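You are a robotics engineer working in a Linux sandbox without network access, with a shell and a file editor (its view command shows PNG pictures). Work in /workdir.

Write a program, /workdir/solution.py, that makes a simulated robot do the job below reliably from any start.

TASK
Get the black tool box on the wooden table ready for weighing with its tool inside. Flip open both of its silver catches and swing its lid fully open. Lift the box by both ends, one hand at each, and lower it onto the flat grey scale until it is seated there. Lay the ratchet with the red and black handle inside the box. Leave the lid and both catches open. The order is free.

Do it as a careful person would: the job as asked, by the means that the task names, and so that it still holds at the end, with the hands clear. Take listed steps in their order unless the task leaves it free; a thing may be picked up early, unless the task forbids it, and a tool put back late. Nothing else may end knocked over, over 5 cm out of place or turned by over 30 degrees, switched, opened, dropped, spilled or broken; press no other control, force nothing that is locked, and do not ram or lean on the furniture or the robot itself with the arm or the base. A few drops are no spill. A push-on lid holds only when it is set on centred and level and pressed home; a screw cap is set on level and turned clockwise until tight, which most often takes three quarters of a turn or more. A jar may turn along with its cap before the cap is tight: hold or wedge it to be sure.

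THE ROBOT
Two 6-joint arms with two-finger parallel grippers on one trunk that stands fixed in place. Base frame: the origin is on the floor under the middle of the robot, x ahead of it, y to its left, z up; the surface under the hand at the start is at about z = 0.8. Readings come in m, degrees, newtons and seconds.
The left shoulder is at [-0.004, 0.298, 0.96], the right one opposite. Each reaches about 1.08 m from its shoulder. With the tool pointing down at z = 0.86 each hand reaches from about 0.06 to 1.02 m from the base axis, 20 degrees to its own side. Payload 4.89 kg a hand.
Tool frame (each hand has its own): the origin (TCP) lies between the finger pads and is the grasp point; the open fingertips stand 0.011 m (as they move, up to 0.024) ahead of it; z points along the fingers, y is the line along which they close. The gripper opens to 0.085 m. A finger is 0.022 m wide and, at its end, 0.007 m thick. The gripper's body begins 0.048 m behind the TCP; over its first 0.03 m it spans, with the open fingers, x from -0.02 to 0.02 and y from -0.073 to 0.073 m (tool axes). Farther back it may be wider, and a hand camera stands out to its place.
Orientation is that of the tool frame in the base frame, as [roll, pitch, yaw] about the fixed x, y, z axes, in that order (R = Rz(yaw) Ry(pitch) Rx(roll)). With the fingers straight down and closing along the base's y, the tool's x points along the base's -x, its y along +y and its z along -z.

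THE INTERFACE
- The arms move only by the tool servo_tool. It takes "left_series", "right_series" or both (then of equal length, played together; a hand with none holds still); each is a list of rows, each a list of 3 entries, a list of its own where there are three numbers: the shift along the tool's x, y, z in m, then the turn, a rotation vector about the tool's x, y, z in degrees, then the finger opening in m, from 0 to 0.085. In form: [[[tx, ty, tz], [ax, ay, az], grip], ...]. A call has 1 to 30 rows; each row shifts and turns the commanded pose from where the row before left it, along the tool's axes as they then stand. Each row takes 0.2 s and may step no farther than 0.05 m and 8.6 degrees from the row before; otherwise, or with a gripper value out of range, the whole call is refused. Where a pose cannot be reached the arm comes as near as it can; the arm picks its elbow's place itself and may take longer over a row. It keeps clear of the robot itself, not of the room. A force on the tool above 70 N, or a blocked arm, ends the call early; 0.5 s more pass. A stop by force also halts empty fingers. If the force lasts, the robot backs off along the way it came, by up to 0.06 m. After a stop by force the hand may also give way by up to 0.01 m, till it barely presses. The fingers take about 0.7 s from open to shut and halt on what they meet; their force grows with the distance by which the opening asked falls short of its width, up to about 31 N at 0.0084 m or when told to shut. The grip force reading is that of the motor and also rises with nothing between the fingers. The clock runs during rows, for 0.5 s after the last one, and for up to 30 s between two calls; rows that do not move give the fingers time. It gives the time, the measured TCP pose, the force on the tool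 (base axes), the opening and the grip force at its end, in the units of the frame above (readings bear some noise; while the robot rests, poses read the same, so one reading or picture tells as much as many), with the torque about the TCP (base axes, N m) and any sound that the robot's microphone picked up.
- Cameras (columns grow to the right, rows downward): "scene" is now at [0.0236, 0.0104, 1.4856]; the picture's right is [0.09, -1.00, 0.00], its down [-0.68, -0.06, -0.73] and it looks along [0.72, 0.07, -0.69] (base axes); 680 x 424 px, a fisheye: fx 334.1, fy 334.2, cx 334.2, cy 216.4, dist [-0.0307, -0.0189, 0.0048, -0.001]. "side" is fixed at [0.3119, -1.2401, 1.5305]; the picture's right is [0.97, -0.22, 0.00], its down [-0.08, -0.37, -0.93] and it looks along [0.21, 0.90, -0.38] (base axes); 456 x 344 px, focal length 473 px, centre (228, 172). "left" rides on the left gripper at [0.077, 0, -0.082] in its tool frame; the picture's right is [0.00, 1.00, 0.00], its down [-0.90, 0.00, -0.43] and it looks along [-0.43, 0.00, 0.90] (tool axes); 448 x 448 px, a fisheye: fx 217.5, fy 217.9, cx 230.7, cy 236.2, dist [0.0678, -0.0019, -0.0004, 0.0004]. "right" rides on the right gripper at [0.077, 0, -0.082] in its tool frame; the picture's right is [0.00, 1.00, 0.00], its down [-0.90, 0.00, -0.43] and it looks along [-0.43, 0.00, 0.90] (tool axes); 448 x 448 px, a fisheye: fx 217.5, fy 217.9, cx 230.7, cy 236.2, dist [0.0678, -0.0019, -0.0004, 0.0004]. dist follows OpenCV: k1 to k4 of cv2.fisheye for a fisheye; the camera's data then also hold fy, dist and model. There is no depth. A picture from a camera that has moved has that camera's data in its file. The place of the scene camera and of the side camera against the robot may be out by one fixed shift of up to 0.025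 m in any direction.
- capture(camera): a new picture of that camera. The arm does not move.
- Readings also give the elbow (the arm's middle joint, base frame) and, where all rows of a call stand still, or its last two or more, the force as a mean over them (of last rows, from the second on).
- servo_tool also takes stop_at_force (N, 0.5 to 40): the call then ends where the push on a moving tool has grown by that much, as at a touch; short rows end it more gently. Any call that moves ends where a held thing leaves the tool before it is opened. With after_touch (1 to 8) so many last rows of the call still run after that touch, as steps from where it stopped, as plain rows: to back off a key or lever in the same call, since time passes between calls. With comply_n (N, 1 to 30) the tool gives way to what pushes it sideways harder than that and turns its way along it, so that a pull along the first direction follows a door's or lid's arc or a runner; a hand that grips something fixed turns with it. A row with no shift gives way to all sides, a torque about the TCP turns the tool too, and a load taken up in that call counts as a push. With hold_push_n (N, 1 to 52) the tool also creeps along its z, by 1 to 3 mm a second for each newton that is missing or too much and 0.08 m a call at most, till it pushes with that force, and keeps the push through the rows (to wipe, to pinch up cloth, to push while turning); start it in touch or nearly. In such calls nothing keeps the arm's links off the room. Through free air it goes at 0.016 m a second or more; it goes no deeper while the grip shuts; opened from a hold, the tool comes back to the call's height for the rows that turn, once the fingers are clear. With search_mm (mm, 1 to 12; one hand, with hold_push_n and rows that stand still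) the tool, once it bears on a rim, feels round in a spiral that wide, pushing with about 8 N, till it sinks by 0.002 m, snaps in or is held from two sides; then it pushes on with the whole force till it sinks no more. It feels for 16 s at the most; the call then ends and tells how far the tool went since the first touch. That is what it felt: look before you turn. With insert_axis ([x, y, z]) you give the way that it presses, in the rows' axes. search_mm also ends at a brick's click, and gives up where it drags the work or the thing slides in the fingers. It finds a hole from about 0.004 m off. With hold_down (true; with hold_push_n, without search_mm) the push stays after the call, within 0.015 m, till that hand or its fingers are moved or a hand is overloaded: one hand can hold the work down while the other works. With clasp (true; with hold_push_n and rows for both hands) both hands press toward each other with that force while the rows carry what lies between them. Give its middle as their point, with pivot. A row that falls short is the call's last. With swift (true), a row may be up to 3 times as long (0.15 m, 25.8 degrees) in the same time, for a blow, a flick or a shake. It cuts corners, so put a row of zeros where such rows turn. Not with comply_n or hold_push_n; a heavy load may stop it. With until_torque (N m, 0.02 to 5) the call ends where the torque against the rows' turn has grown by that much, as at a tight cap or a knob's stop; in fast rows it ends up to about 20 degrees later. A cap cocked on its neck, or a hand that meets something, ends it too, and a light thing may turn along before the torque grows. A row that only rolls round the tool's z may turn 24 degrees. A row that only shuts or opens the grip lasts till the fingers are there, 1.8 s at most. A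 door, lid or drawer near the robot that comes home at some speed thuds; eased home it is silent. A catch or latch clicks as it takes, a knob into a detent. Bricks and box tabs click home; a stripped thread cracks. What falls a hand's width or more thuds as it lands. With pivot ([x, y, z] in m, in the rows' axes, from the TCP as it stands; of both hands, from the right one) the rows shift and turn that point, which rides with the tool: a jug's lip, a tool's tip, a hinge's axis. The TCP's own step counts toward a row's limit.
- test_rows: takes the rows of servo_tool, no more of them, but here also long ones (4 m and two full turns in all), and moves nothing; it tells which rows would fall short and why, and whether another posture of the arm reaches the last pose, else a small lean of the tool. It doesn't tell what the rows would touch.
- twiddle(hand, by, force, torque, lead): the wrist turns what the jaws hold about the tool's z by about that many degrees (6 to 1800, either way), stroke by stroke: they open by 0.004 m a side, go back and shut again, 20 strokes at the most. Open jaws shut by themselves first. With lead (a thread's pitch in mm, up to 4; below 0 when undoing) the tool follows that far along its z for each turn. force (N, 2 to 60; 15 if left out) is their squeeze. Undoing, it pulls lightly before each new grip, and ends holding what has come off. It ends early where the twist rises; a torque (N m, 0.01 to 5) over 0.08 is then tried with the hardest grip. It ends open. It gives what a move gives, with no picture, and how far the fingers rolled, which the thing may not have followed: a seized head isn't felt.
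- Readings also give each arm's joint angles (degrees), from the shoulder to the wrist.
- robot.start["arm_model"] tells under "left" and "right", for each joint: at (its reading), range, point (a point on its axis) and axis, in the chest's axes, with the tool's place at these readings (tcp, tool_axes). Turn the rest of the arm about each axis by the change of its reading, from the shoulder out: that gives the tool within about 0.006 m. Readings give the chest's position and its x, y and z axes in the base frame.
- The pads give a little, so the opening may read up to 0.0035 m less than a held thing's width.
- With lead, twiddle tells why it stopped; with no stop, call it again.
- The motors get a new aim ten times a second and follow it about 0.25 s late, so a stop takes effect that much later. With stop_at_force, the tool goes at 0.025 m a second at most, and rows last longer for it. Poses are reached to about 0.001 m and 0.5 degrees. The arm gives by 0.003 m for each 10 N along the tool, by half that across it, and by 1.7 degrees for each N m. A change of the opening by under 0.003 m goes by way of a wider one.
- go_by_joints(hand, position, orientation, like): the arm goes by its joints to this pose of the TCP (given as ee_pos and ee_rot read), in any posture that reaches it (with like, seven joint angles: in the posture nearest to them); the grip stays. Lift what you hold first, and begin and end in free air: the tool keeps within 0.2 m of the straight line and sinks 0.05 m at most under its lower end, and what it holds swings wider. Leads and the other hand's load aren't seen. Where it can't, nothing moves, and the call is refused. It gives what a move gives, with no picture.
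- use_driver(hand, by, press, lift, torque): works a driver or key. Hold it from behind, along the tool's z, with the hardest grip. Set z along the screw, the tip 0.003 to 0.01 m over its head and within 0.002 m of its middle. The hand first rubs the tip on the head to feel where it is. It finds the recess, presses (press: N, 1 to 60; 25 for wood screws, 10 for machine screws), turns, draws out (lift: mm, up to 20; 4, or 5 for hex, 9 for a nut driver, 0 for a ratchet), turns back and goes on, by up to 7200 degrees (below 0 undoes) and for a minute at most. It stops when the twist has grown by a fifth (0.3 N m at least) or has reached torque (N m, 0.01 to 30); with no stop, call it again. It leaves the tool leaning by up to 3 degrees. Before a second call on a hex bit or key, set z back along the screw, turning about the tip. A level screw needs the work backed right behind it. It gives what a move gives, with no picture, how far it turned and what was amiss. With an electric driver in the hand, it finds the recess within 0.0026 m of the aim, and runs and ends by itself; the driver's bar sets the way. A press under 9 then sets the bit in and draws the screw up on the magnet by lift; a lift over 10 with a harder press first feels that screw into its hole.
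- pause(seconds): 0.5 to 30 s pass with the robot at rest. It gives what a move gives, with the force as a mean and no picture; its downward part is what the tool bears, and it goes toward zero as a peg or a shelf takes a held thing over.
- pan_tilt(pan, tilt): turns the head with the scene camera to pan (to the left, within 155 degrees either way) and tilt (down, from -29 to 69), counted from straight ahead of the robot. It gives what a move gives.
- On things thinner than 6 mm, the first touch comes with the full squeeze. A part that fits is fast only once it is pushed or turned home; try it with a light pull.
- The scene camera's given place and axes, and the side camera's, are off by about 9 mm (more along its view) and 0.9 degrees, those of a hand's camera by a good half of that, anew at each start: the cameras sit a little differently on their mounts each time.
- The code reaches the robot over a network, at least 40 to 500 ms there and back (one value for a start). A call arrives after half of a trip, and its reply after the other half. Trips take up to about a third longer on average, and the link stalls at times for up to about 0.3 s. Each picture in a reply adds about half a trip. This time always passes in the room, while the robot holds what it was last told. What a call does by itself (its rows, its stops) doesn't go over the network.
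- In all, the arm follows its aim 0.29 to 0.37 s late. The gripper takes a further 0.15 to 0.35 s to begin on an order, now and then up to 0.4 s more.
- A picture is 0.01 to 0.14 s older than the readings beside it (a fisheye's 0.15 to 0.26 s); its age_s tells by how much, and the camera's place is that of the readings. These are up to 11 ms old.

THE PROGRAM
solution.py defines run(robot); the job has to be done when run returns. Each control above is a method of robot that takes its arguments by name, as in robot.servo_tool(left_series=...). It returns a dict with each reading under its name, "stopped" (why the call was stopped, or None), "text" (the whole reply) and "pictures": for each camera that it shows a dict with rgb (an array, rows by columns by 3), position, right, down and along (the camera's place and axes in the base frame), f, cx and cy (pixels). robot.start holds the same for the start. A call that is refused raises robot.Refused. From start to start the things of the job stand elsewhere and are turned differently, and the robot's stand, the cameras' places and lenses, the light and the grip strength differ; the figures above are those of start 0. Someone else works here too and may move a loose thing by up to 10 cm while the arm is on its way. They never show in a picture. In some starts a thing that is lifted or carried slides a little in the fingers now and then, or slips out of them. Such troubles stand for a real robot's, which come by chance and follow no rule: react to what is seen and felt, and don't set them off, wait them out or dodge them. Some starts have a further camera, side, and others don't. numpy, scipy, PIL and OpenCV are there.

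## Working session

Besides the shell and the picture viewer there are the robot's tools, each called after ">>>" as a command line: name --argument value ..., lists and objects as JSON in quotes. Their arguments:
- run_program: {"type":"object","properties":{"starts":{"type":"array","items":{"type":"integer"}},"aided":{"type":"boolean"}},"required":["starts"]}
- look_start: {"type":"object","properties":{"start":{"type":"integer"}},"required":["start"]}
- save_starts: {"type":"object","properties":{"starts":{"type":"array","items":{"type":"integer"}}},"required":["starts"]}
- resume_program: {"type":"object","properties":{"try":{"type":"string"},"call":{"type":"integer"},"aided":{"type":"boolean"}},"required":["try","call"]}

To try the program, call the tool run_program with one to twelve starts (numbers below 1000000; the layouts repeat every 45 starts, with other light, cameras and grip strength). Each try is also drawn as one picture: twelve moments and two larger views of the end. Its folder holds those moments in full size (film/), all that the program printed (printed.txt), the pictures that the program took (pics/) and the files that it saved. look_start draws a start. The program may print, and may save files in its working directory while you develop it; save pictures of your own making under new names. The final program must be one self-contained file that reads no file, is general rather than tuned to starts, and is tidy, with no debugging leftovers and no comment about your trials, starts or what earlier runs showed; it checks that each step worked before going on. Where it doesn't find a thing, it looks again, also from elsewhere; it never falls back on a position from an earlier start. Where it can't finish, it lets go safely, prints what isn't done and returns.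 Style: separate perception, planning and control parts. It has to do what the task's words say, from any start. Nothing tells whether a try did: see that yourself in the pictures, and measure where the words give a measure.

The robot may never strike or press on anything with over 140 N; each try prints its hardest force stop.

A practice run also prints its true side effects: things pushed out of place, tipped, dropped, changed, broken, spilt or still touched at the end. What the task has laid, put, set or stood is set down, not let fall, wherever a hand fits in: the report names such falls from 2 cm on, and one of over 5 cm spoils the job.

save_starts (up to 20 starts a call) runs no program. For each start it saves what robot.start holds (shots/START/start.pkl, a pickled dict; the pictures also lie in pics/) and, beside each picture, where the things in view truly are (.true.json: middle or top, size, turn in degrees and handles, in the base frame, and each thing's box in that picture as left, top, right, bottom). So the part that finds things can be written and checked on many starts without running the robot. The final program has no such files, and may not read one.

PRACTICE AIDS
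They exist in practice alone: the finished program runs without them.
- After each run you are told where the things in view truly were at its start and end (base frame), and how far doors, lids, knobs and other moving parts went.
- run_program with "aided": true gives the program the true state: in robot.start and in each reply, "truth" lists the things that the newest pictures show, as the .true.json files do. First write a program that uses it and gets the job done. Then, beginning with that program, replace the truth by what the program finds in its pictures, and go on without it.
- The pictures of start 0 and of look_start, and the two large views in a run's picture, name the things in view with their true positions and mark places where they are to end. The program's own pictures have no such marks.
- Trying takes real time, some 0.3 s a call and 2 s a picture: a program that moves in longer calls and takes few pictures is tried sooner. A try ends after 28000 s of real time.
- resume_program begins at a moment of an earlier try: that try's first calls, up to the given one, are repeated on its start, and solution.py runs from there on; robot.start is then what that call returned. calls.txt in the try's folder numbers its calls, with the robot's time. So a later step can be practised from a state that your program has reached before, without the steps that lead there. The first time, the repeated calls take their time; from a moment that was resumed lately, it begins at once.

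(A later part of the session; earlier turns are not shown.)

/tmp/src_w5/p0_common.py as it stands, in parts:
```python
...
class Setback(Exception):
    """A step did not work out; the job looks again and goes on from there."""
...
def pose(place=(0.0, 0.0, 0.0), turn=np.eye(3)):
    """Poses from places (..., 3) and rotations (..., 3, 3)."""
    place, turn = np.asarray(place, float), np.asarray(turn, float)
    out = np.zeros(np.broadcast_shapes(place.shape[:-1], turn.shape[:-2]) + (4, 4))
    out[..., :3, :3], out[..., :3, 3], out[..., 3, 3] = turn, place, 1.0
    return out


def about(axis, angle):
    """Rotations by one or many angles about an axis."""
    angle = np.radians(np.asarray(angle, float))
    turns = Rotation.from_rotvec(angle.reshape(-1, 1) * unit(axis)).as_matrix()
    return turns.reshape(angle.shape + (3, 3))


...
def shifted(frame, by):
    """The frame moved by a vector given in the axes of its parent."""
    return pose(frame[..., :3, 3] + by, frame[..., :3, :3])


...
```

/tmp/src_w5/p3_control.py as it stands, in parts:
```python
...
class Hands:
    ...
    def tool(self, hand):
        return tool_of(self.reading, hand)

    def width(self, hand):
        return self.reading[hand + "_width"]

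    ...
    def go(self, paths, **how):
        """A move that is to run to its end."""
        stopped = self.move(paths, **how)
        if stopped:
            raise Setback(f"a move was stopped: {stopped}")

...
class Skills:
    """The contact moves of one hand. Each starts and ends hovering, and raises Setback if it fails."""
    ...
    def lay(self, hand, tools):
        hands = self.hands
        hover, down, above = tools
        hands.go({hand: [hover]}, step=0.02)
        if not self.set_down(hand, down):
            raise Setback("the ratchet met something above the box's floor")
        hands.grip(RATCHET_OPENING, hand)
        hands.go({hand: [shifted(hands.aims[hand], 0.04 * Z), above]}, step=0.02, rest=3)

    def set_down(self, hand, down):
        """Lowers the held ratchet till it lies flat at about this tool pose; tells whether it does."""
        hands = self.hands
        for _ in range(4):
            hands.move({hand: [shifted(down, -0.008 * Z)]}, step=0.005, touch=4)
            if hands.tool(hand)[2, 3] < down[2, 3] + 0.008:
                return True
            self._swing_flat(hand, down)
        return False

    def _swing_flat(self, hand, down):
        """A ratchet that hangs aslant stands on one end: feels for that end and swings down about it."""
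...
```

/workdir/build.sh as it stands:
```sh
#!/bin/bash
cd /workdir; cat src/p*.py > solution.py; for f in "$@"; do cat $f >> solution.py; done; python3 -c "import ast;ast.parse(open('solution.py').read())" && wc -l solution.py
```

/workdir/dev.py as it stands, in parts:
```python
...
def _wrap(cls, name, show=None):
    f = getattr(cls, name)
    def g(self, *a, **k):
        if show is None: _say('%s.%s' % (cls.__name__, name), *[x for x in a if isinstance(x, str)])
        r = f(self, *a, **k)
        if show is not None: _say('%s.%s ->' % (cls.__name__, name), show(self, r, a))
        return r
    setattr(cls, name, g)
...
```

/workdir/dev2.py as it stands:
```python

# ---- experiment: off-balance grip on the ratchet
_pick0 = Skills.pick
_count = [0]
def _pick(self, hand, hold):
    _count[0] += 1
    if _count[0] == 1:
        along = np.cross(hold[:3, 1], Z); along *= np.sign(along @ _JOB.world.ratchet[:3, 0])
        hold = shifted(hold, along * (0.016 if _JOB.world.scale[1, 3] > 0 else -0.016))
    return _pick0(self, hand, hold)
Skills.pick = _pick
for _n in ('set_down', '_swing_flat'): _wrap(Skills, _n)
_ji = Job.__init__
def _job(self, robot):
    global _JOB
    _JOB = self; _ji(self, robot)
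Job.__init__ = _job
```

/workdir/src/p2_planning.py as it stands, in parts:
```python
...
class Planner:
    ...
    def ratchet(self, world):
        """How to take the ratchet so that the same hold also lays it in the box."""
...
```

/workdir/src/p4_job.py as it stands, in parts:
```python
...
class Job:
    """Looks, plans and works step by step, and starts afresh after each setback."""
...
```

```bash
cd /workdir && for s in 6 12; do grep -v Tracker.update runs/018_start$s/trace.txt | cut -c1-150 | sed -n '/Skills.pick/,/Job.carry/p' | head -70; echo =====; done
```

```text
Skills.pick left
  #46 t142 n1 l [ 0.463 -0.159  0.877] F[ 0.4 -0.  -0. ] M[0.02 0.   0.  ] w0.0323 
  #47 t146 n6 l [ 0.45  -0.153  0.826] F[-0.1 -0.   0.2] M[0.02 0.03 0.01] w0.0323 
  #48 t147 n1 l [ 0.45  -0.153  0.826] F[0.2 0.4 0. ] M[ 0.05 -0.01  0.  ] w0.0156 
  #49 t150 n8 l [ 0.449 -0.154  0.843] F[-0.3  0.1 -1.7] M[-0.03  0.   -0.06] w0.0156 
  #50 t152 n3 l [ 0.449 -0.153  0.878] F[-0.1  0.3 -2.6] M[0.04 0.03 0.01] w0.0156 
  #51 t156 n16 l [0.591 0.063 1.019] F[ 0.1 -0.7 -2.4] M[ 0.    0.01 -0.01] w0.0150 
  #52 t160 n15 l [0.627 0.215 0.985] F[ 0.2  0.  -2.4] M[ 0.02  0.01 -0.04] w0.0150 
  #53 pic left
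  #54 pic scene
Eyes.follow_box -> True lid 105 (0.6295 0.2137 -3.8) err(-0.5 -0.3 0.2) sp0.8
Skills.lay left
  #55 t163 n1 l [0.627 0.215 0.985] F[-0.1 -0.3 -2.5] M[ 0.    0.   -0.03] w0.0150 
Skills.set_down left
  #56 t167 n17 l [0.627 0.214 0.902] F[-0.3  0.5 -1.1] M[-0.05  0.03 -0.04] w0.0150 
  #57 t171 n16 l [0.628 0.213 0.842] F[0.3 1.2 2. ] M[-0.08  0.02 -0.04] w0.0132 ['stopped in row 15 (left hand): the force on the tool changed by as 
Skills._swing_flat left
  #58 t173 n5 l [0.628 0.213 0.842] F[-0.6  0.4  5. ] M[0.   0.12 0.  ] w0.0132 
  #59 t175 n14 l [0.628 0.215 0.847] F[ 0.4 -0.1 -0.2] M[-0.04 -0.03  0.  ] w0.0001 ['stopped in row 4 (left hand): the held thing left the tool; the 
  #60 t176 n5 l [0.629 0.214 0.844] F[-1.   0.2  0.7] M[-0.02  0.05 -0.02] w0.0001 ['stopped in row 3 (left hand): the force on the tool changed by as
Skills._swing_flat left
  #61 t178 n5 l [0.629 0.214 0.844] F[1.1 1.2 4.1] M[ 0.01 -0.01  0.05] w0.0001 
  #62 t182 n14 l [0.629 0.213 0.844] F[-0.5 -0.4  1.1] M[-0.01 -0.01  0.03] w0.0001 ['stopped in row 14 (left hand): the force on the tool changed by 
  #63 t183 n4 l [0.629 0.213 0.844] F[-1.2  0.   0.7] M[-0.04  0.04 -0.02] w0.0001 ['stopped in row 2 (left hand): the force on the tool changed by as
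Skills._swing_flat left
  #64 t185 n5 l [0.629 0.213 0.844] F[-0.9  0.5  4.6] M[0.   0.02 0.  ] w0.0001 
  #65 t189 n14 l [0.629 0.213 0.844] F[-0.7  0.   1.6] M[ 0.01 -0.02 -0.02] w0.0001 ['stopped in row 14 (left hand): the force on the tool changed by 
  #66 t190 n4 l [0.629 0.213 0.844] F[0.3 0.3 0.7] M[ 0.    0.05 -0.01] w0.0001 ['stopped in row 2 (left hand): the force on the tool changed by as mu
Skills._swing_flat left
  #67 t192 n5 l [0.629 0.213 0.844] F[1.1 1.2 3.9] M[ 0.   -0.01  0.02] w0.0001 
  #68 t196 n14 l [0.629 0.212 0.844] F[0.1 0.3 1.4] M[-0.03  0.01 -0.03] w0.0001 ['stopped in row 14 (left hand): the force on the tool changed by as 
SETBACK the ratchet met something above the box's floor
Job.let_go
  #69 t205 n12 l [0.629 0.212 1.025] F[0.1 0.2 0.1] M[0.01 0.02 0.02] w0.0001 
Job.survey
  #70 t209 n17 l [0.299 0.269 1.26 ] F[-0.  -0.1 -0. ] M[-0.02  0.    0.02] w0.0853 
  #72 pic scene
  #73 pic left
  #74 pic right
Eyes.search_box -> True lid 105 (0.6308 0.2128 -4.0) err(0.8 -1.2 0.0) sp1.2
Eyes.search_scale -> True (0.3295 0.1737 -163.7) err(-0.5 -0.3 -0.7)
Eyes.search_ratchet -> True in=True (0.6255 0.1725 90.4) err(-2.5 2.5 3.4)
Job.put_ratchet_in
  #75 t221 n17 l [0.626 0.206 1.031] F[ 0.3 -0.1  0. ] M[-0.01 -0.02 -0.05] w0.0483 
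  #76 pic left
Eyes.search_ratchet -> True in=True (0.6309 0.1688 84.8) err(2.9 -1.2 -2.2)
  #77 t230 n11 l [0.635 0.205 0.884] F[ 0.  -0.1 -0.3] M[ 0.01  0.03 -0.03] w0.0483 
  #78 pic left
Eyes.search_ratchet -> True in=True (0.6285 0.1691 87.0) err(0.5 -0.9 -0.0)
Skills.pick left
  #79 t232 n1 l [0.635 0.204 0.884] F[ 0.2  0.3 -0.1] M[ 0.01 -0.01 -0.02] w0.0322 
  #80 t236 n6 l [0.632 0.204 0.833] F[ 0.3 -0.1 -0. ] M[ 0.   -0.01  0.01] w0.0322 
  #81 t238 n1 l [0.631 0.204 0.833] F[-0.5 -0.5 -0. ] M[-0.01  0.02  0.01] w0.0157 
  #82 t240 n7 l [0.631 0.204 0.846] F[-0.2 -0.1 -2.5] M[ 0.02 -0.02  0.01] w0.0157 
  #83 t242 n3 l [0.63  0.205 0.881] F[-0.2  1.2 -2.7] M[-0.02 -0.01 -0.01] w0.0157 
  #84 t245 n10 l [0.631 0.213 0.987] F[-0.  -0.1 -2. ] M[ 0.03 -0.02  0.  ] w0.0157 
  #85 pic left
  #86 pic scene
Eyes.follow_box -> True lid 105 (0.6308 0.2129 -4.0) err(0.8 -1.1 0.0) sp1.0
Skills.lay left
  #87 t247 n1 l [0.631 0.213 0.987] F[-0.1 -0.5 -2.6] M[-0.01  0.03  0.03] w0.0157 
Skills.set_down left
  #88 t252 n17 l [0.631 0.213 0.903] F[-0.9 -0.7 -2.9] M[ 0.04 -0.02  0.  ] w0.0157 
  #89 t256 n16 l [0.631 0.213 0.834] F[ 0.3 -0.1 -1.8] M[0. 0. 0.] w0.0157 ['stopped in row 16 (left hand): the force on the tool changed by as much a
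  #90 t258 n1 l [0.632 0.213 0.834] F[-0.  -0.2 -0.4] M[ 0.    0.01 -0.03] w0.0316 
  #91 t261 n14 l [0.63  0.212 1.028] F[-0.2  0.1  0.1] M[ 0.   -0.03  0.04] w0.0316 
  #92 pic left
Eyes.search_ratchet -> True in=True (0.6319 0.1783 85.1) err(2.9 0.3 -1.9)
plan: carryS(-0.01,0.01,128) 0s
Job.carry
=====
Skills.pick right
  #49 t155 n1 r [ 0.333 -0.372  0.877] F[ 0.  -0.1  0.3] M[-0.01  0.01  0.  ] w0.0320 
  #50 t159 n6 r [ 0.348 -0.373  0.827] F[ 0.3  0.2 -0.2] M[0.   0.   0.01] w0.0320 
  #51 t161 n1 r [ 0.348 -0.373  0.827] F[0.  0.8 0. ] M[-0.03  0.09 -0.08] w0.0165 
  #52 t163 n8 r [ 0.347 -0.37   0.844] F[-0.   0.1 -2.2] M[-0.02  0.    0.  ] w0.0165 
  #53 t165 n3 r [ 0.348 -0.371  0.879] F[ 0.3  0.  -2.3] M[ 0.02 -0.06 -0.02] w0.0165 
  #54 t171 n25 r [ 0.429 -0.355  0.992] F[-0.2 -0.3 -2.5] M[ 0.02 -0.02  0.01] w0.0165 
  #55 t177 n25 r [ 0.521 -0.316  1.014] F[ 0.4 -0.3 -2.8] M[0.01 0.02 0.  ] w0.0165 
  #56 t183 n25 r [ 0.61  -0.251  1.011] F[ 0.   0.6 -2.2] M[-0.01  0.04 -0.02] w0.0165 
  #57 t189 n25 r [ 0.672 -0.179  0.988] F[ 0.1 -0.1 -2.3] M[-0.02 -0.02  0.02] w0.0165 
  #58 pic right
  #59 pic scene
Eyes.follow_box -> True lid 105 (0.6718 -0.1798 -5.8) err(1.8 1.2 0.2) sp0.9
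Skills.lay right
  #60 t192 n1 r [ 0.672 -0.179  0.988] F[ 0.2 -0.6 -2.9] M[-0.03 -0.02  0.  ] w0.0165 
Skills.set_down right
  #61 t196 n17 r [ 0.671 -0.179  0.905] F[-0.1 -0.5 -2.6] M[-0.05  0.01 -0.02] w0.0165 
  #62 t200 n16 r [ 0.671 -0.179  0.831] F[-0.6 -0.8 -1.6] M[0.01 0.   0.06] w0.0165 ['stopped in row 16 (right hand): the force on the tool changed by
  #63 t202 n1 r [ 0.671 -0.179  0.831] F[-0.1 -0.2 -0.9] M[-0.03 -0.01  0.02] w0.0326 
  #64 t206 n14 r [ 0.673 -0.179  1.029] F[-0.3 -0.   0.3] M[0.03 0.01 0.01] w0.0326 
  #65 pic right
Eyes.search_ratchet -> True in=True (0.6702 -0.1991 84.0) err(1.2 -0.1 0.0)
Job.carry
=====
```

```bash
cd /workdir && python3 - <<'E'
p='src/p3_control.py'; s=open(p).read()
old='''            if hands.tool(hand)[2, 3] < down[2, 3] + 0.008:
                return True
            self._swing_flat(hand, down)
        return False
'''
new='''            if hands.width(hand) < 0.004:
                break
            if hands.tool(hand)[2, 3] < down[2, 3] + 0.015:
                return True
            self._swing_flat(hand, down)
        return False
'''
assert old in s; s=s.replace(old,new)
s=s.replace('''raise Setback("the ratchet met something above the box's floor")''','''raise Setback("the ratchet was not brought down onto the box's floor")''')
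open(p,'w').write(s)
E
sed -i 's/(0.016 if _JOB.world.scale\[1, 3\] > 0 else -0.016)/(0.022 if _JOB.world.scale[1, 3] > 0 else 0.019)/' dev2.py && ./build.sh dev.py dev2.py
```

```text
2274 solution.py
```

>>> run_program --starts '[31,12]' --aided true

```text
start 31: the program ran to its end; ended at 288 s after 114 calls; force stops 0; side effects: none; picture: runs/019_start31/film.png
truly, at the start (base frame, m): left tool box catch middle [0.564, 0.299, 0.918], turned to 0.0 degrees (shut 0.0, open 80.0); right tool box catch middle [0.566, 0.043, 0.918], turned to 0.0 degrees (shut 0.0, open 80.0); tool box lid middle [0.672, 0.172, 0.952], turned to -0.0 degrees (shut 0.0, open 105.0); tool box middle [0.676, 0.172, 0.86], turned 0.0 degrees; parts scale middle [0.416, 0.079, 0.809], turned 173.0 degrees; ratchet middle [0.409, -0.338, 0.816], turned -133.0 degrees
truly, at the end (base frame, m): left tool box catch middle [0.469, 0.248, 0.905], turned to 80.0 degrees (shut 0.0, open 80.0); right tool box catch middle [0.239, 0.061, 0.905], turned to 80.0 degrees (shut 0.0, open 80.0); tool box lid middle [0.525, -0.055, 1.033], turned to 105.0 degrees (shut 0.0, open 105.0); tool box middle [0.424, 0.069, 0.878], turned -51.0 degrees; parts scale middle [0.416, 0.079, 0.809], turned 174.0 degrees; ratchet middle [0.375, 0.026, 0.834], turned 38.0 degrees; inside of the tool box top [0.424, 0.069, 0.821], turned -51.0 degrees
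truly, parts that move: left tool box catch turns from 0 (shut) to 80 (open) degrees: 0 at the start, 0 to 80 on the way, 80 at the end; right tool box catch turns from 0 (shut) to 80 (open) degrees: 0 at the start, 0 to 80 on the way, 80 at the end; tool box lid turns from 0 (shut) to 105 (open) degrees: -0 at the start, -0 to 105 on the way, 105 at the end; parts scale tare button slides from 0 (shut) to 2 (open) mm: -0 at the start, -0 to -0 on the way, -0 at the end
plan: open ratchet carryS(-0.01,0.01,135) 1s
Setback: a move was stopped: stopped in row 1 (right hand): the held thing left the tool; the commanded pose is now the measured one.
plan: ratchet carryS(-0.01,0.01,135) 0s
The open box stands on the scale with the ratchet in it.
calls 114 clock 286.6

start 12: the program ran to its end; ended at 283 s after 103 calls; force stops 0; side effects: none; picture: runs/019_start12/film.png
truly, at the start (base frame, m): left tool box catch middle [0.573, -0.041, 0.918], turned to 0.0 degrees (shut 0.0, open 80.0); right tool box catch middle [0.545, -0.297, 0.918], turned to 0.0 degrees (shut 0.0, open 80.0); tool box lid middle [0.665, -0.181, 0.952], turned to -0.0 degrees (shut 0.0, open 105.0); tool box middle [0.669, -0.181, 0.86], turned -6.0 degrees; parts scale middle [0.34, -0.182, 0.809], turned -138.0 degrees; ratchet middle [0.368, -0.37, 0.816], turned -177.0 degrees
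truly, at the end (base frame, m): left tool box catch middle [0.266, -0.02, 0.905], turned to 80.0 degrees (shut 0.0, open 80.0); right tool box catch middle [0.215, -0.312, 0.905], turned to 80.0 degrees (shut 0.0, open 80.0); tool box lid middle [0.506, -0.211, 1.033], turned to 105.0 degrees (shut 0.0, open 105.0); tool box middle [0.35, -0.185, 0.878], turned -10.0 degrees; parts scale middle [0.34, -0.182, 0.809], turned -138.0 degrees; ratchet middle [0.344, -0.229, 0.838], turned 80.0 degrees; inside of the tool box top [0.35, -0.185, 0.821], turned -10.0 degrees
truly, parts that move: left tool box catch turns from 0 (shut) to 80 (open) degrees: 0 at the start, 0 to 80 on the way, 80 at the end; right tool box catch turns from 0 (shut) to 80 (open) degrees: 0 at the start, 0 to 80 on the way, 80 at the end; tool box lid turns from 0 (shut) to 105 (open) degrees: -0 at the start, -0 to 105 on the way, 105 at the end; parts scale tare button slides from 0 (shut) to 2 (open) mm: -0 at the start, -0 to -0 on the way, -0 at the end
plan: open ratchet carryS(-0.01,0.01,128) 1s
The open box stands on the scale with the ratchet in it.
calls 103 clock 281.2
```

```bash
cd /workdir && for s in 31 12; do grep -v Tracker.update runs/019_start$s/trace.txt | cut -c1-150 | sed -n '/Skills.pick/,/Job.carry/p' | head -40; echo =====; done
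```

```text
Skills.pick right
  #47 t137 n1 r [ 0.385 -0.363  0.88 ] F[-0.2  0.  -0. ] M[0.02 0.02 0.02] w0.0320 
  #48 t141 n6 r [ 0.372 -0.381  0.829] F[ 0.1 -0.3  0. ] M[-0.02  0.02 -0.04] w0.0320 
  #49 t142 n1 r [ 0.372 -0.381  0.829] F[-0.1  0.4  0.1] M[ 0.04  0.01 -0.01] w0.0215 
  #50 t145 n7 r [ 0.372 -0.379  0.843] F[ 0.1  0.1 -2.2] M[ 0.06 -0.01  0.  ] w0.0155 
  #51 t146 n3 r [ 0.372 -0.381  0.878] F[0.4 0.1 0.6] M[0.03 0.01 0.02] w0.0000 
  #52 t147 n25 r [ 0.372 -0.381  0.878] F[ 0.2 -0.1 -0.3] M[-0.02 -0.01  0.03] w0.0000 ['stopped in row 1 (right hand): the held thing left the tool; 
SETBACK a move was stopped: stopped in row 1 (right hand): the held thing left the tool; the commanded pose is now the measured one
Job.let_go
  #53 t154 n10 r [ 0.373 -0.381  1.026] F[ 0.  -0.1  0.2] M[ 0.04 -0.01  0.  ] w0.0000 
Job.survey
  #54 t160 n27 r [ 0.3   -0.27   1.261] F[-0.2  0.1 -0.1] M[0.01 0.02 0.  ] w0.0852 
  #56 pic scene
  #57 pic left
  #58 pic right
Eyes.search_box -> True lid 105 (0.6770 0.1708 0.7) err(1.0 -1.2 -0.3) sp1.2
Eyes.search_scale -> True (0.4150 0.0789 174.3) err(-1.0 -0.1 1.3)
Eyes.search_ratchet -> True in=False (0.4211 -0.3687 -129.7) err(-4.9 -2.7 -2.7)
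plan: ratchet carryS(-0.01,0.01,135) 0s
Job.put_ratchet_in
  #59 t171 n12 r [ 0.397 -0.395  1.027] F[ 0.2 -0.1 -0.5] M[0.01 0.04 0.03] w0.0480 
  #60 pic right
Eyes.search_ratchet -> True in=False (0.4256 -0.3664 -126.4) err(-0.4 -0.4 0.6)
  #61 t179 n11 r [ 0.404 -0.395  0.878] F[ 0.2 -0.2 -0. ] M[-0.02 -0.02 -0.01] w0.0480 
  #62 pic right
Eyes.search_ratchet -> True in=False (0.4268 -0.3646 -126.0) err(0.8 1.4 1.0)
Skills.pick right
  #63 t181 n1 r [ 0.404 -0.395  0.878] F[ 0.2 -0.3  0.2] M[-0.04  0.   -0.04] w0.0320 
  #64 t184 n6 r [ 0.406 -0.394  0.828] F[-0.1  0.3  0.1] M[-0.03  0.02  0.  ] w0.0320 
  #65 t186 n1 r [ 0.406 -0.394  0.828] F[0.1 0.  0.1] M[-0.01  0.04  0.01] w0.0161 
  #66 t188 n8 r [ 0.407 -0.392  0.844] F[-0.3 -0.2 -2.1] M[-0.03  0.03  0.01] w0.0161 
  #67 t189 n3 r [ 0.407 -0.391  0.877] F[-0.5  0.3 -2.3] M[-0.01  0.01 -0.03] w0.0161 
  #68 t195 n22 r [ 0.675 -0.167  0.985] F[-0.4 -0.1 -2. ] M[ 0.   -0.02 -0.01] w0.0161 
  #69 t200 n21 r [0.678 0.142 0.99 ] F[-0.1  0.5 -2.2] M[-0.01  0.01  0.03] w0.0161 
  #70 pic right
  #71 pic scene
Eyes.follow_box -> True lid 105 (0.6773 0.1708 0.6) err(1.3 -1.2 -0.4) sp1.0
Skills.lay right
  #72 t201 n1 r [0.678 0.142 0.99 ] F[ 0.1  0.  -1.4] M[ 0.   -0.01 -0.01] w0.0161 
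Skills.set_down right
=====
Skills.pick right
  #49 t155 n1 r [ 0.332 -0.371  0.877] F[ 0.1  0.  -0.1] M[0.   0.03 0.  ] w0.0320 
  #50 t158 n6 r [ 0.312 -0.375  0.826] F[ 0.1 -0.3  0. ] M[ 0.02  0.02 -0.02] w0.0320 
  #51 t160 n1 r [ 0.312 -0.375  0.827] F[ 0.5 -0.   0.4] M[ 0.01  0.01 -0.02] w0.0153 
  #52 t163 n8 r [ 0.312 -0.373  0.844] F[ 0.1  0.2 -2.3] M[0.01 0.04 0.01] w0.0150 
  #53 t164 n3 r [ 0.314 -0.374  0.88 ] F[ 0.6  0.9 -2. ] M[0.   0.03 0.02] w0.0150 
  #54 t171 n26 r [ 0.393 -0.36   0.945] F[-0.2  0.4 -2.6] M[-0.05  0.   -0.01] w0.0150 
  #55 t177 n26 r [ 0.471 -0.322  0.999] F[ 0.5 -0.5 -2. ] M[-0.03 -0.04 -0.01] w0.0150 
  #56 t183 n26 r [ 0.544 -0.262  1.043] F[-0.6  0.  -2.5] M[ 0.03 -0.02  0.  ] w0.0150 
  #57 t189 n25 r [ 0.671 -0.179  0.989] F[ 0.3  0.1 -2.4] M[0.02 0.01 0.01] w0.0150 
  #58 pic right
  #59 pic scene
Eyes.follow_box -> True lid 105 (0.6713 -0.1803 -6.0) err(1.3 0.7 0.0) sp0.9
Skills.lay right
  #60 t192 n1 r [ 0.671 -0.179  0.989] F[ 1.  -0.8 -2.2] M[ 0.01 -0.02  0.  ] w0.0150 
Skills.set_down right
  #61 t196 n17 r [ 0.671 -0.18   0.906] F[-0.3 -0.9 -2.6] M[ 0.02 -0.01 -0.02] w0.0150 
  #62 t200 n16 r [ 0.671 -0.178  0.831] F[-0.7  0.1 -1.5] M[ 0.06  0.05 -0.01] w0.0150 ['stopped in row 16 (right hand): the force on the tool changed
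  #63 t202 n1 r [ 0.671 -0.178  0.831] F[-0.1 -0.3 -0.8] M[-0.01  0.02  0.02] w0.0320 
  #64 t206 n14 r [ 0.672 -0.18   1.028] F[-0.2  0.   0.5] M[0.01 0.01 0.01] w0.0320 
  #65 pic right
Eyes.search_ratchet -> True in=True (0.6682 -0.2248 82.9) err(1.2 1.2 -1.1)
Job.carry
=====
```

```bash
cd /workdir && diff -rq src /tmp/src_w5; cat > dev2.py <<'E'

# ---- experiment: the ratchet sits aslant in the fingers
_pick0, _lay0 = Skills.pick, Skills.lay
_count = [0]
def _tilt(tool, angle):
    return tool @ pose((0, 0, 0.012)) @ pose(turn=about(Y, angle)) @ pose((0, 0, -0.012))
def _sign():
    return _S[0] * (1 if _JOB.world.scale[1, 3] > 0 else -1)
_S = [1]
def _pick(self, hand, hold):
    _count[0] += 1
    if _count[0] == 1:
        _S[0] = np.sign(hold[:3, 0] @ _JOB.world.ratchet[:3, 0])
        turned = shifted(_tilt(hold, 32 * _sign()), 0.003 * Z)
        self.hands.go({hand: [shifted(turned, 0.05 * Z)]})
        _pick0(self, hand, turned)
        self.hands.go({hand: [shifted(turned, 0.15 * Z), shifted(hold, 0.2 * Z)]}, step=0.02)
    else:
        _pick0(self, hand, hold)
def _lay(self, hand, tools):
    if _count[0] == 1:
        tools = _tilt(tools, -22 * _sign()); tools[0] = shifted(tools[0], 0.03 * Z)
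    _lay0(self, hand, tools)
Skills.pick, Skills.lay = _pick, _lay
for _n in ('set_down', '_swing_flat'): _wrap(Skills, _n)
_ji = Job.__init__
def _job(self, robot):
    global _JOB
    _JOB = self; _ji(self, robot)
Job.__init__ = _job
E
./build.sh dev.py dev2.py
```

```text
Files src/p1_perception.py and /tmp/src_w5/p1_perception.py differ
Files src/p2_planning.py and /tmp/src_w5/p2_planning.py differ
Files src/p3_control.py and /tmp/src_w5/p3_control.py differ
Files src/p4_job.py and /tmp/src_w5/p4_job.py differ
2287 solution.py
```

>>> run_program --starts '[6,12]' --aided true

```text
start 6: the program ran to its end; ended at 334 s after 129 calls; force stops 0; side effects: none; picture: runs/020_start6/film.png
truly, at the start (base frame, m): left tool box catch middle [0.529, 0.35, 0.918], turned to 0.0 degrees (shut 0.0, open 80.0); right tool box catch middle [0.51, 0.094, 0.918], turned to 0.0 degrees (shut 0.0, open 80.0); tool box lid middle [0.626, 0.214, 0.952], turned to -0.0 degrees (shut 0.0, open 105.0); tool box middle [0.63, 0.214, 0.86], turned -4.0 degrees; parts scale middle [0.33, 0.174, 0.809], turned -163.0 degrees; ratchet middle [0.493, -0.175, 0.816], turned 150.0 degrees
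truly, at the end (base frame, m): left tool box catch middle [0.336, 0.352, 0.905], turned to 80.0 degrees (shut 0.0, open 80.0); right tool box catch middle [0.16, 0.113, 0.905], turned to 80.0 degrees (shut 0.0, open 80.0); tool box lid middle [0.465, 0.073, 1.033], turned to 105.0 degrees (shut 0.0, open 105.0); tool box middle [0.337, 0.167, 0.878], turned -36.0 degrees; parts scale middle [0.33, 0.174, 0.809], turned -163.0 degrees; ratchet middle [0.317, 0.136, 0.838], turned 54.0 degrees; inside of the tool box top [0.337, 0.167, 0.821], turned -36.0 degrees; parts scale tare button middle [0.253, 0.24, 0.819], slid to -0.0 (shut 0.0, open 0.002)
truly, parts that move: left tool box catch turns from 0 (shut) to 80 (open) degrees: 0 at the start, 0 to 80 on the way, 80 at the end; right tool box catch turns from 0 (shut) to 80 (open) degrees: 0 at the start, 0 to 80 on the way, 80 at the end; tool box lid turns from 0 (shut) to 105 (open) degrees: -0 at the start, -0 to 105 on the way, 105 at the end; parts scale tare button slides from 0 (shut) to 2 (open) mm: -0 at the start, -0 to -0 on the way, -0 at the end
plan: open ratchet carryS(-0.01,0.01,128) 1s
Setback: the ratchet was not brought down onto the box's floor.
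plan: carryS(-0.01,0.01,128) 0s
The open box stands on the scale with the ratchet in it.
calls 129 clock 332.2

start 12: the program ran to its end; ended at 170 s after 56 calls; force stops 0; side effects: none; picture: runs/020_start12/film.png
truly, at the start (base frame, m): left tool box catch middle [0.573, -0.041, 0.918], turned to 0.0 degrees (shut 0.0, open 80.0); right tool box catch middle [0.545, -0.297, 0.918], turned to 0.0 degrees (shut 0.0, open 80.0); tool box lid middle [0.665, -0.181, 0.952], turned to -0.0 degrees (shut 0.0, open 105.0); tool box middle [0.669, -0.181, 0.86], turned -6.0 degrees; parts scale middle [0.34, -0.182, 0.809], turned -138.0 degrees; ratchet middle [0.368, -0.37, 0.816], turned -177.0 degrees
truly, at the end (base frame, m): left tool box catch middle [0.575, -0.021, 0.887], turned to 80.0 degrees (shut 0.0, open 80.0); right tool box catch middle [0.544, -0.316, 0.887], turned to 80.0 degrees (shut 0.0, open 80.0); tool box lid middle [0.828, -0.197, 1.015], turned to 105.0 degrees (shut 0.0, open 105.0); tool box middle [0.67, -0.18, 0.86], turned -6.0 degrees; parts scale middle [0.34, -0.182, 0.809], turned -138.0 degrees; ratchet middle [0.392, -0.308, 0.816], turned -159.0 degrees; inside of the tool box top [0.67, -0.18, 0.803], turned -6.0 degrees
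truly, parts that move: left tool box catch turns from 0 (shut) to 80 (open) degrees: 0 at the start, 0 to 80 on the way, 80 at the end; right tool box catch turns from 0 (shut) to 80 (open) degrees: 0 at the start, 0 to 80 on the way, 80 at the end; tool box lid turns from 0 (shut) to 105 (open) degrees: -0 at the start, -0 to 105 on the way, 105 at the end; parts scale tare button slides from 0 (shut) to 2 (open) mm: -0 at the start, -0 to -0 on the way, -0 at the end
plan: open ratchet carryS(-0.01,0.01,128) 1s
Setback: the next step is out of reach.
plan:  25s
No safe way to go on was found within the arms' reach.
Not done: the ratchet in the box, the box on the scale.
calls 56 clock 168.3
```

```bash
cd /workdir; grep -v Tracker.update runs/020_start12/trace.txt | cut -c1-170 | sed -n '/Job.put_ratchet_in/,$p' | head -40; echo =====; grep -v Tracker.update runs/020_start6/trace.txt | cut -c1-170 | sed -n '/Skills.pick/,/Job.survey/p' | head -40
```

```text
Job.put_ratchet_in
  #44 t138 n26 r [ 0.582 -0.354  1.204] F[ 0.1 -0.6 -0.5] M[-0.01 -0.02 -0.01] w0.0479 
  #45 t144 n26 r [ 0.338 -0.371  1.028] F[ 0.2  0.  -0.1] M[0.04 0.   0.01] w0.0479 
  #46 pic right
Eyes.search_ratchet -> True in=False (0.3681 -0.3703 -176.3) err(0.1 -0.3 0.7)
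  #47 t152 n11 r [ 0.333 -0.372  0.877] F[ 0.  -0.1 -0. ] M[-0.02  0.02  0.02] w0.0479 
  #48 pic right
Eyes.search_ratchet -> True in=False (0.3914 -0.3089 -157.5) err(-0.6 -0.9 1.5)
  #49 t155 n3 r [ 0.332 -0.372  0.976] F[0.8 0.4 0.2] M[0.01 0.   0.  ] w0.0479 
SETBACK the next step is out of reach
Job.let_go
  #50 t158 n5 r [ 0.332 -0.373  1.025] F[-0.1  0.1  0.1] M[ 0.02  0.   -0.01] w0.0479 
Job.survey
  #51 t163 n18 r [ 0.33  -0.314  1.165] F[-0.3  0.2 -0.9] M[ 0.   -0.01 -0.01] w0.0850 
  #52 t167 n17 r [ 0.299 -0.272  1.26 ] F[-0.2  0.   0.4] M[ 0.02  0.   -0.03] w0.0850 
  #54 pic scene
  #55 pic left
  #56 pic right
Eyes.search_box -> True lid 105 (0.6731 -0.1783 -5.8) err(3.1 1.7 0.2) sp1.3
Eyes.search_scale -> True (0.3408 -0.1821 -138.1) err(0.8 -0.1 -0.1)
Eyes.search_ratchet -> True in=False (0.3898 -0.3077 -159.0) err(-2.2 0.3 0.0)
plan:  25s
mounts [-4.968 -3.052 24.93   0.127  0.575  0.053 -2.131  4.473 -0.191  0.28  -0.117  0.287  3.451  1.007 -4.794 -0.294  0.106 -0.342]
=====
Skills.pick left
  #47 t144 n1 l [ 0.47  -0.162  0.877] F[-0.1  0.  -0.1] M[-0.01 -0.01  0.01] w0.0324 
  #48 t148 n6 l [ 0.47  -0.163  0.829] F[0.  0.2 0. ] M[ 0.   -0.01  0.  ] w0.0324 
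  #49 t149 n1 l [ 0.471 -0.163  0.829] F[0.  0.6 0.4] M[ 0.01  0.04 -0.06] w0.0156 
  #50 t152 n8 l [ 0.47  -0.162  0.843] F[-0.3  0.1 -2.1] M[-0.02 -0.03  0.  ] w0.0156 
  #51 t154 n3 l [ 0.47  -0.162  0.879] F[ 0.7  0.6 -2. ] M[-0.04  0.03 -0.01] w0.0156 
  #52 t157 n10 l [ 0.465 -0.157  1.027] F[-0.9 -0.9 -2.5] M[-0.02  0.01  0.01] w0.0151 
  #53 t163 n25 l [0.629 0.213 0.987] F[-0.   0.2 -2.3] M[ 0.02  0.01 -0.02] w0.0151 
  #54 pic left
  #55 pic scene
Eyes.follow_box -> True lid 105 (0.6296 0.2136 -3.9) err(-0.4 -0.4 0.1) sp0.8
Skills.lay left
  #56 t166 n3 l [0.63  0.219 1.016] F[ 0.4  0.6 -2.7] M[-0.02  0.01 -0.02] w0.0151 
Skills.set_down left
  #57 t171 n20 l [0.63  0.221 0.915] F[ 0.3  0.1 -2.8] M[ 0.04 -0.01  0.03] w0.0151 
  #58 t174 n19 l [0.63 0.22 0.88] F[ 0.2  0.2 -2.1] M[0.01 0.01 0.01] w0.0151 ['stopped in row 9 (left hand): the force on the tool changed by as much as was asked; the c
Skills._swing_flat left
  #59 t176 n5 l [0.63  0.22  0.879] F[-0.1 -1.   0.3] M[ 0.05 -0.01 -0.03] w0.0151 
  #60 t177 n11 l [0.631 0.219 0.879] F[ 0.1 -0.4 -3.4] M[0.03 0.03 0.02] w0.0151 ['stopped in row 2 (left hand): the force on the tool changed by as much as was asked; th
Skills._swing_flat left
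  #61 t179 n5 l [0.63  0.219 0.877] F[-0.2 -0.6  0.5] M[ 0.07 -0.03  0.  ] w0.0151 
  #62 t180 n11 l [0.63  0.219 0.877] F[ 0.2  0.1 -3. ] M[ 0.02  0.03 -0.02] w0.0151 ['stopped in row 2 (left hand): the force on the tool changed by as much as was asked;
Skills._swing_flat left
  #63 t182 n5 l [0.631 0.219 0.875] F[-0.3 -0.  -1.7] M[ 0.06 -0.01  0.  ] w0.0151 
  #64 t184 n11 l [0.631 0.219 0.875] F[ 0.1 -0.9 -1.7] M[0.03 0.01 0.01] w0.0151 ['stopped in row 2 (left hand): the force on the tool changed by as much as was asked; th
Skills._swing_flat left
  #65 t186 n5 l [0.63  0.221 0.874] F[ 0.   0.1 -1.4] M[0.04 0.01 0.01] w0.0151 
SETBACK the ratchet was not brought down onto the box's floor
Job.let_go
  #66 t187 n11 l [0.63  0.22  0.873] F[-0.8  0.9 -2.9] M[ 0.05 -0.01  0.  ] w0.0151 ['stopped in row 2 (left hand): the force on the tool changed by as much as was asked;
  #67 t188 n1 l [0.63  0.22  0.874] F[ 0.1 -0.2 -0.7] M[0.02 0.   0.02] w0.0350 
  #68 t196 n10 l [0.629 0.22  1.028] F[ 0.2 -0.2  0. ] M[-0.02  0.    0.02] w0.0350 
Job.survey
Skills.pick left
  #80 t227 n1 l [0.632 0.185 0.882] F[0.  0.  0.1] M[-0.03  0.   -0.02] w0.0324 
  #81 t230 n6 l [0.63  0.186 0.832] F[ 0.2 -0.2  0. ] M[0.05 0.01 0.  ] w0.0324 
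  #82 t232 n1 l [0.629 0.186 0.832] F[-0.4 -0.2  0. ] M[0.04 0.04 0.01] w0.0152 
  #83 t235 n8 l [0.628 0.186 0.846] F[-0.1  0.  -2.4] M[ 0.03 -0.03  0.03] w0.0152 
  #84 t236 n3 l [0.628 0.186 0.882] F[-0.5  0.4 -2. ] M[-0.01  0.01 -0.04] w0.0152 
  #85 t240 n10 l [0.631 0.213 0.987] F[-0.2  0.2 -2.1] M[ 0.    0.   -0.02] w0.0152 
```

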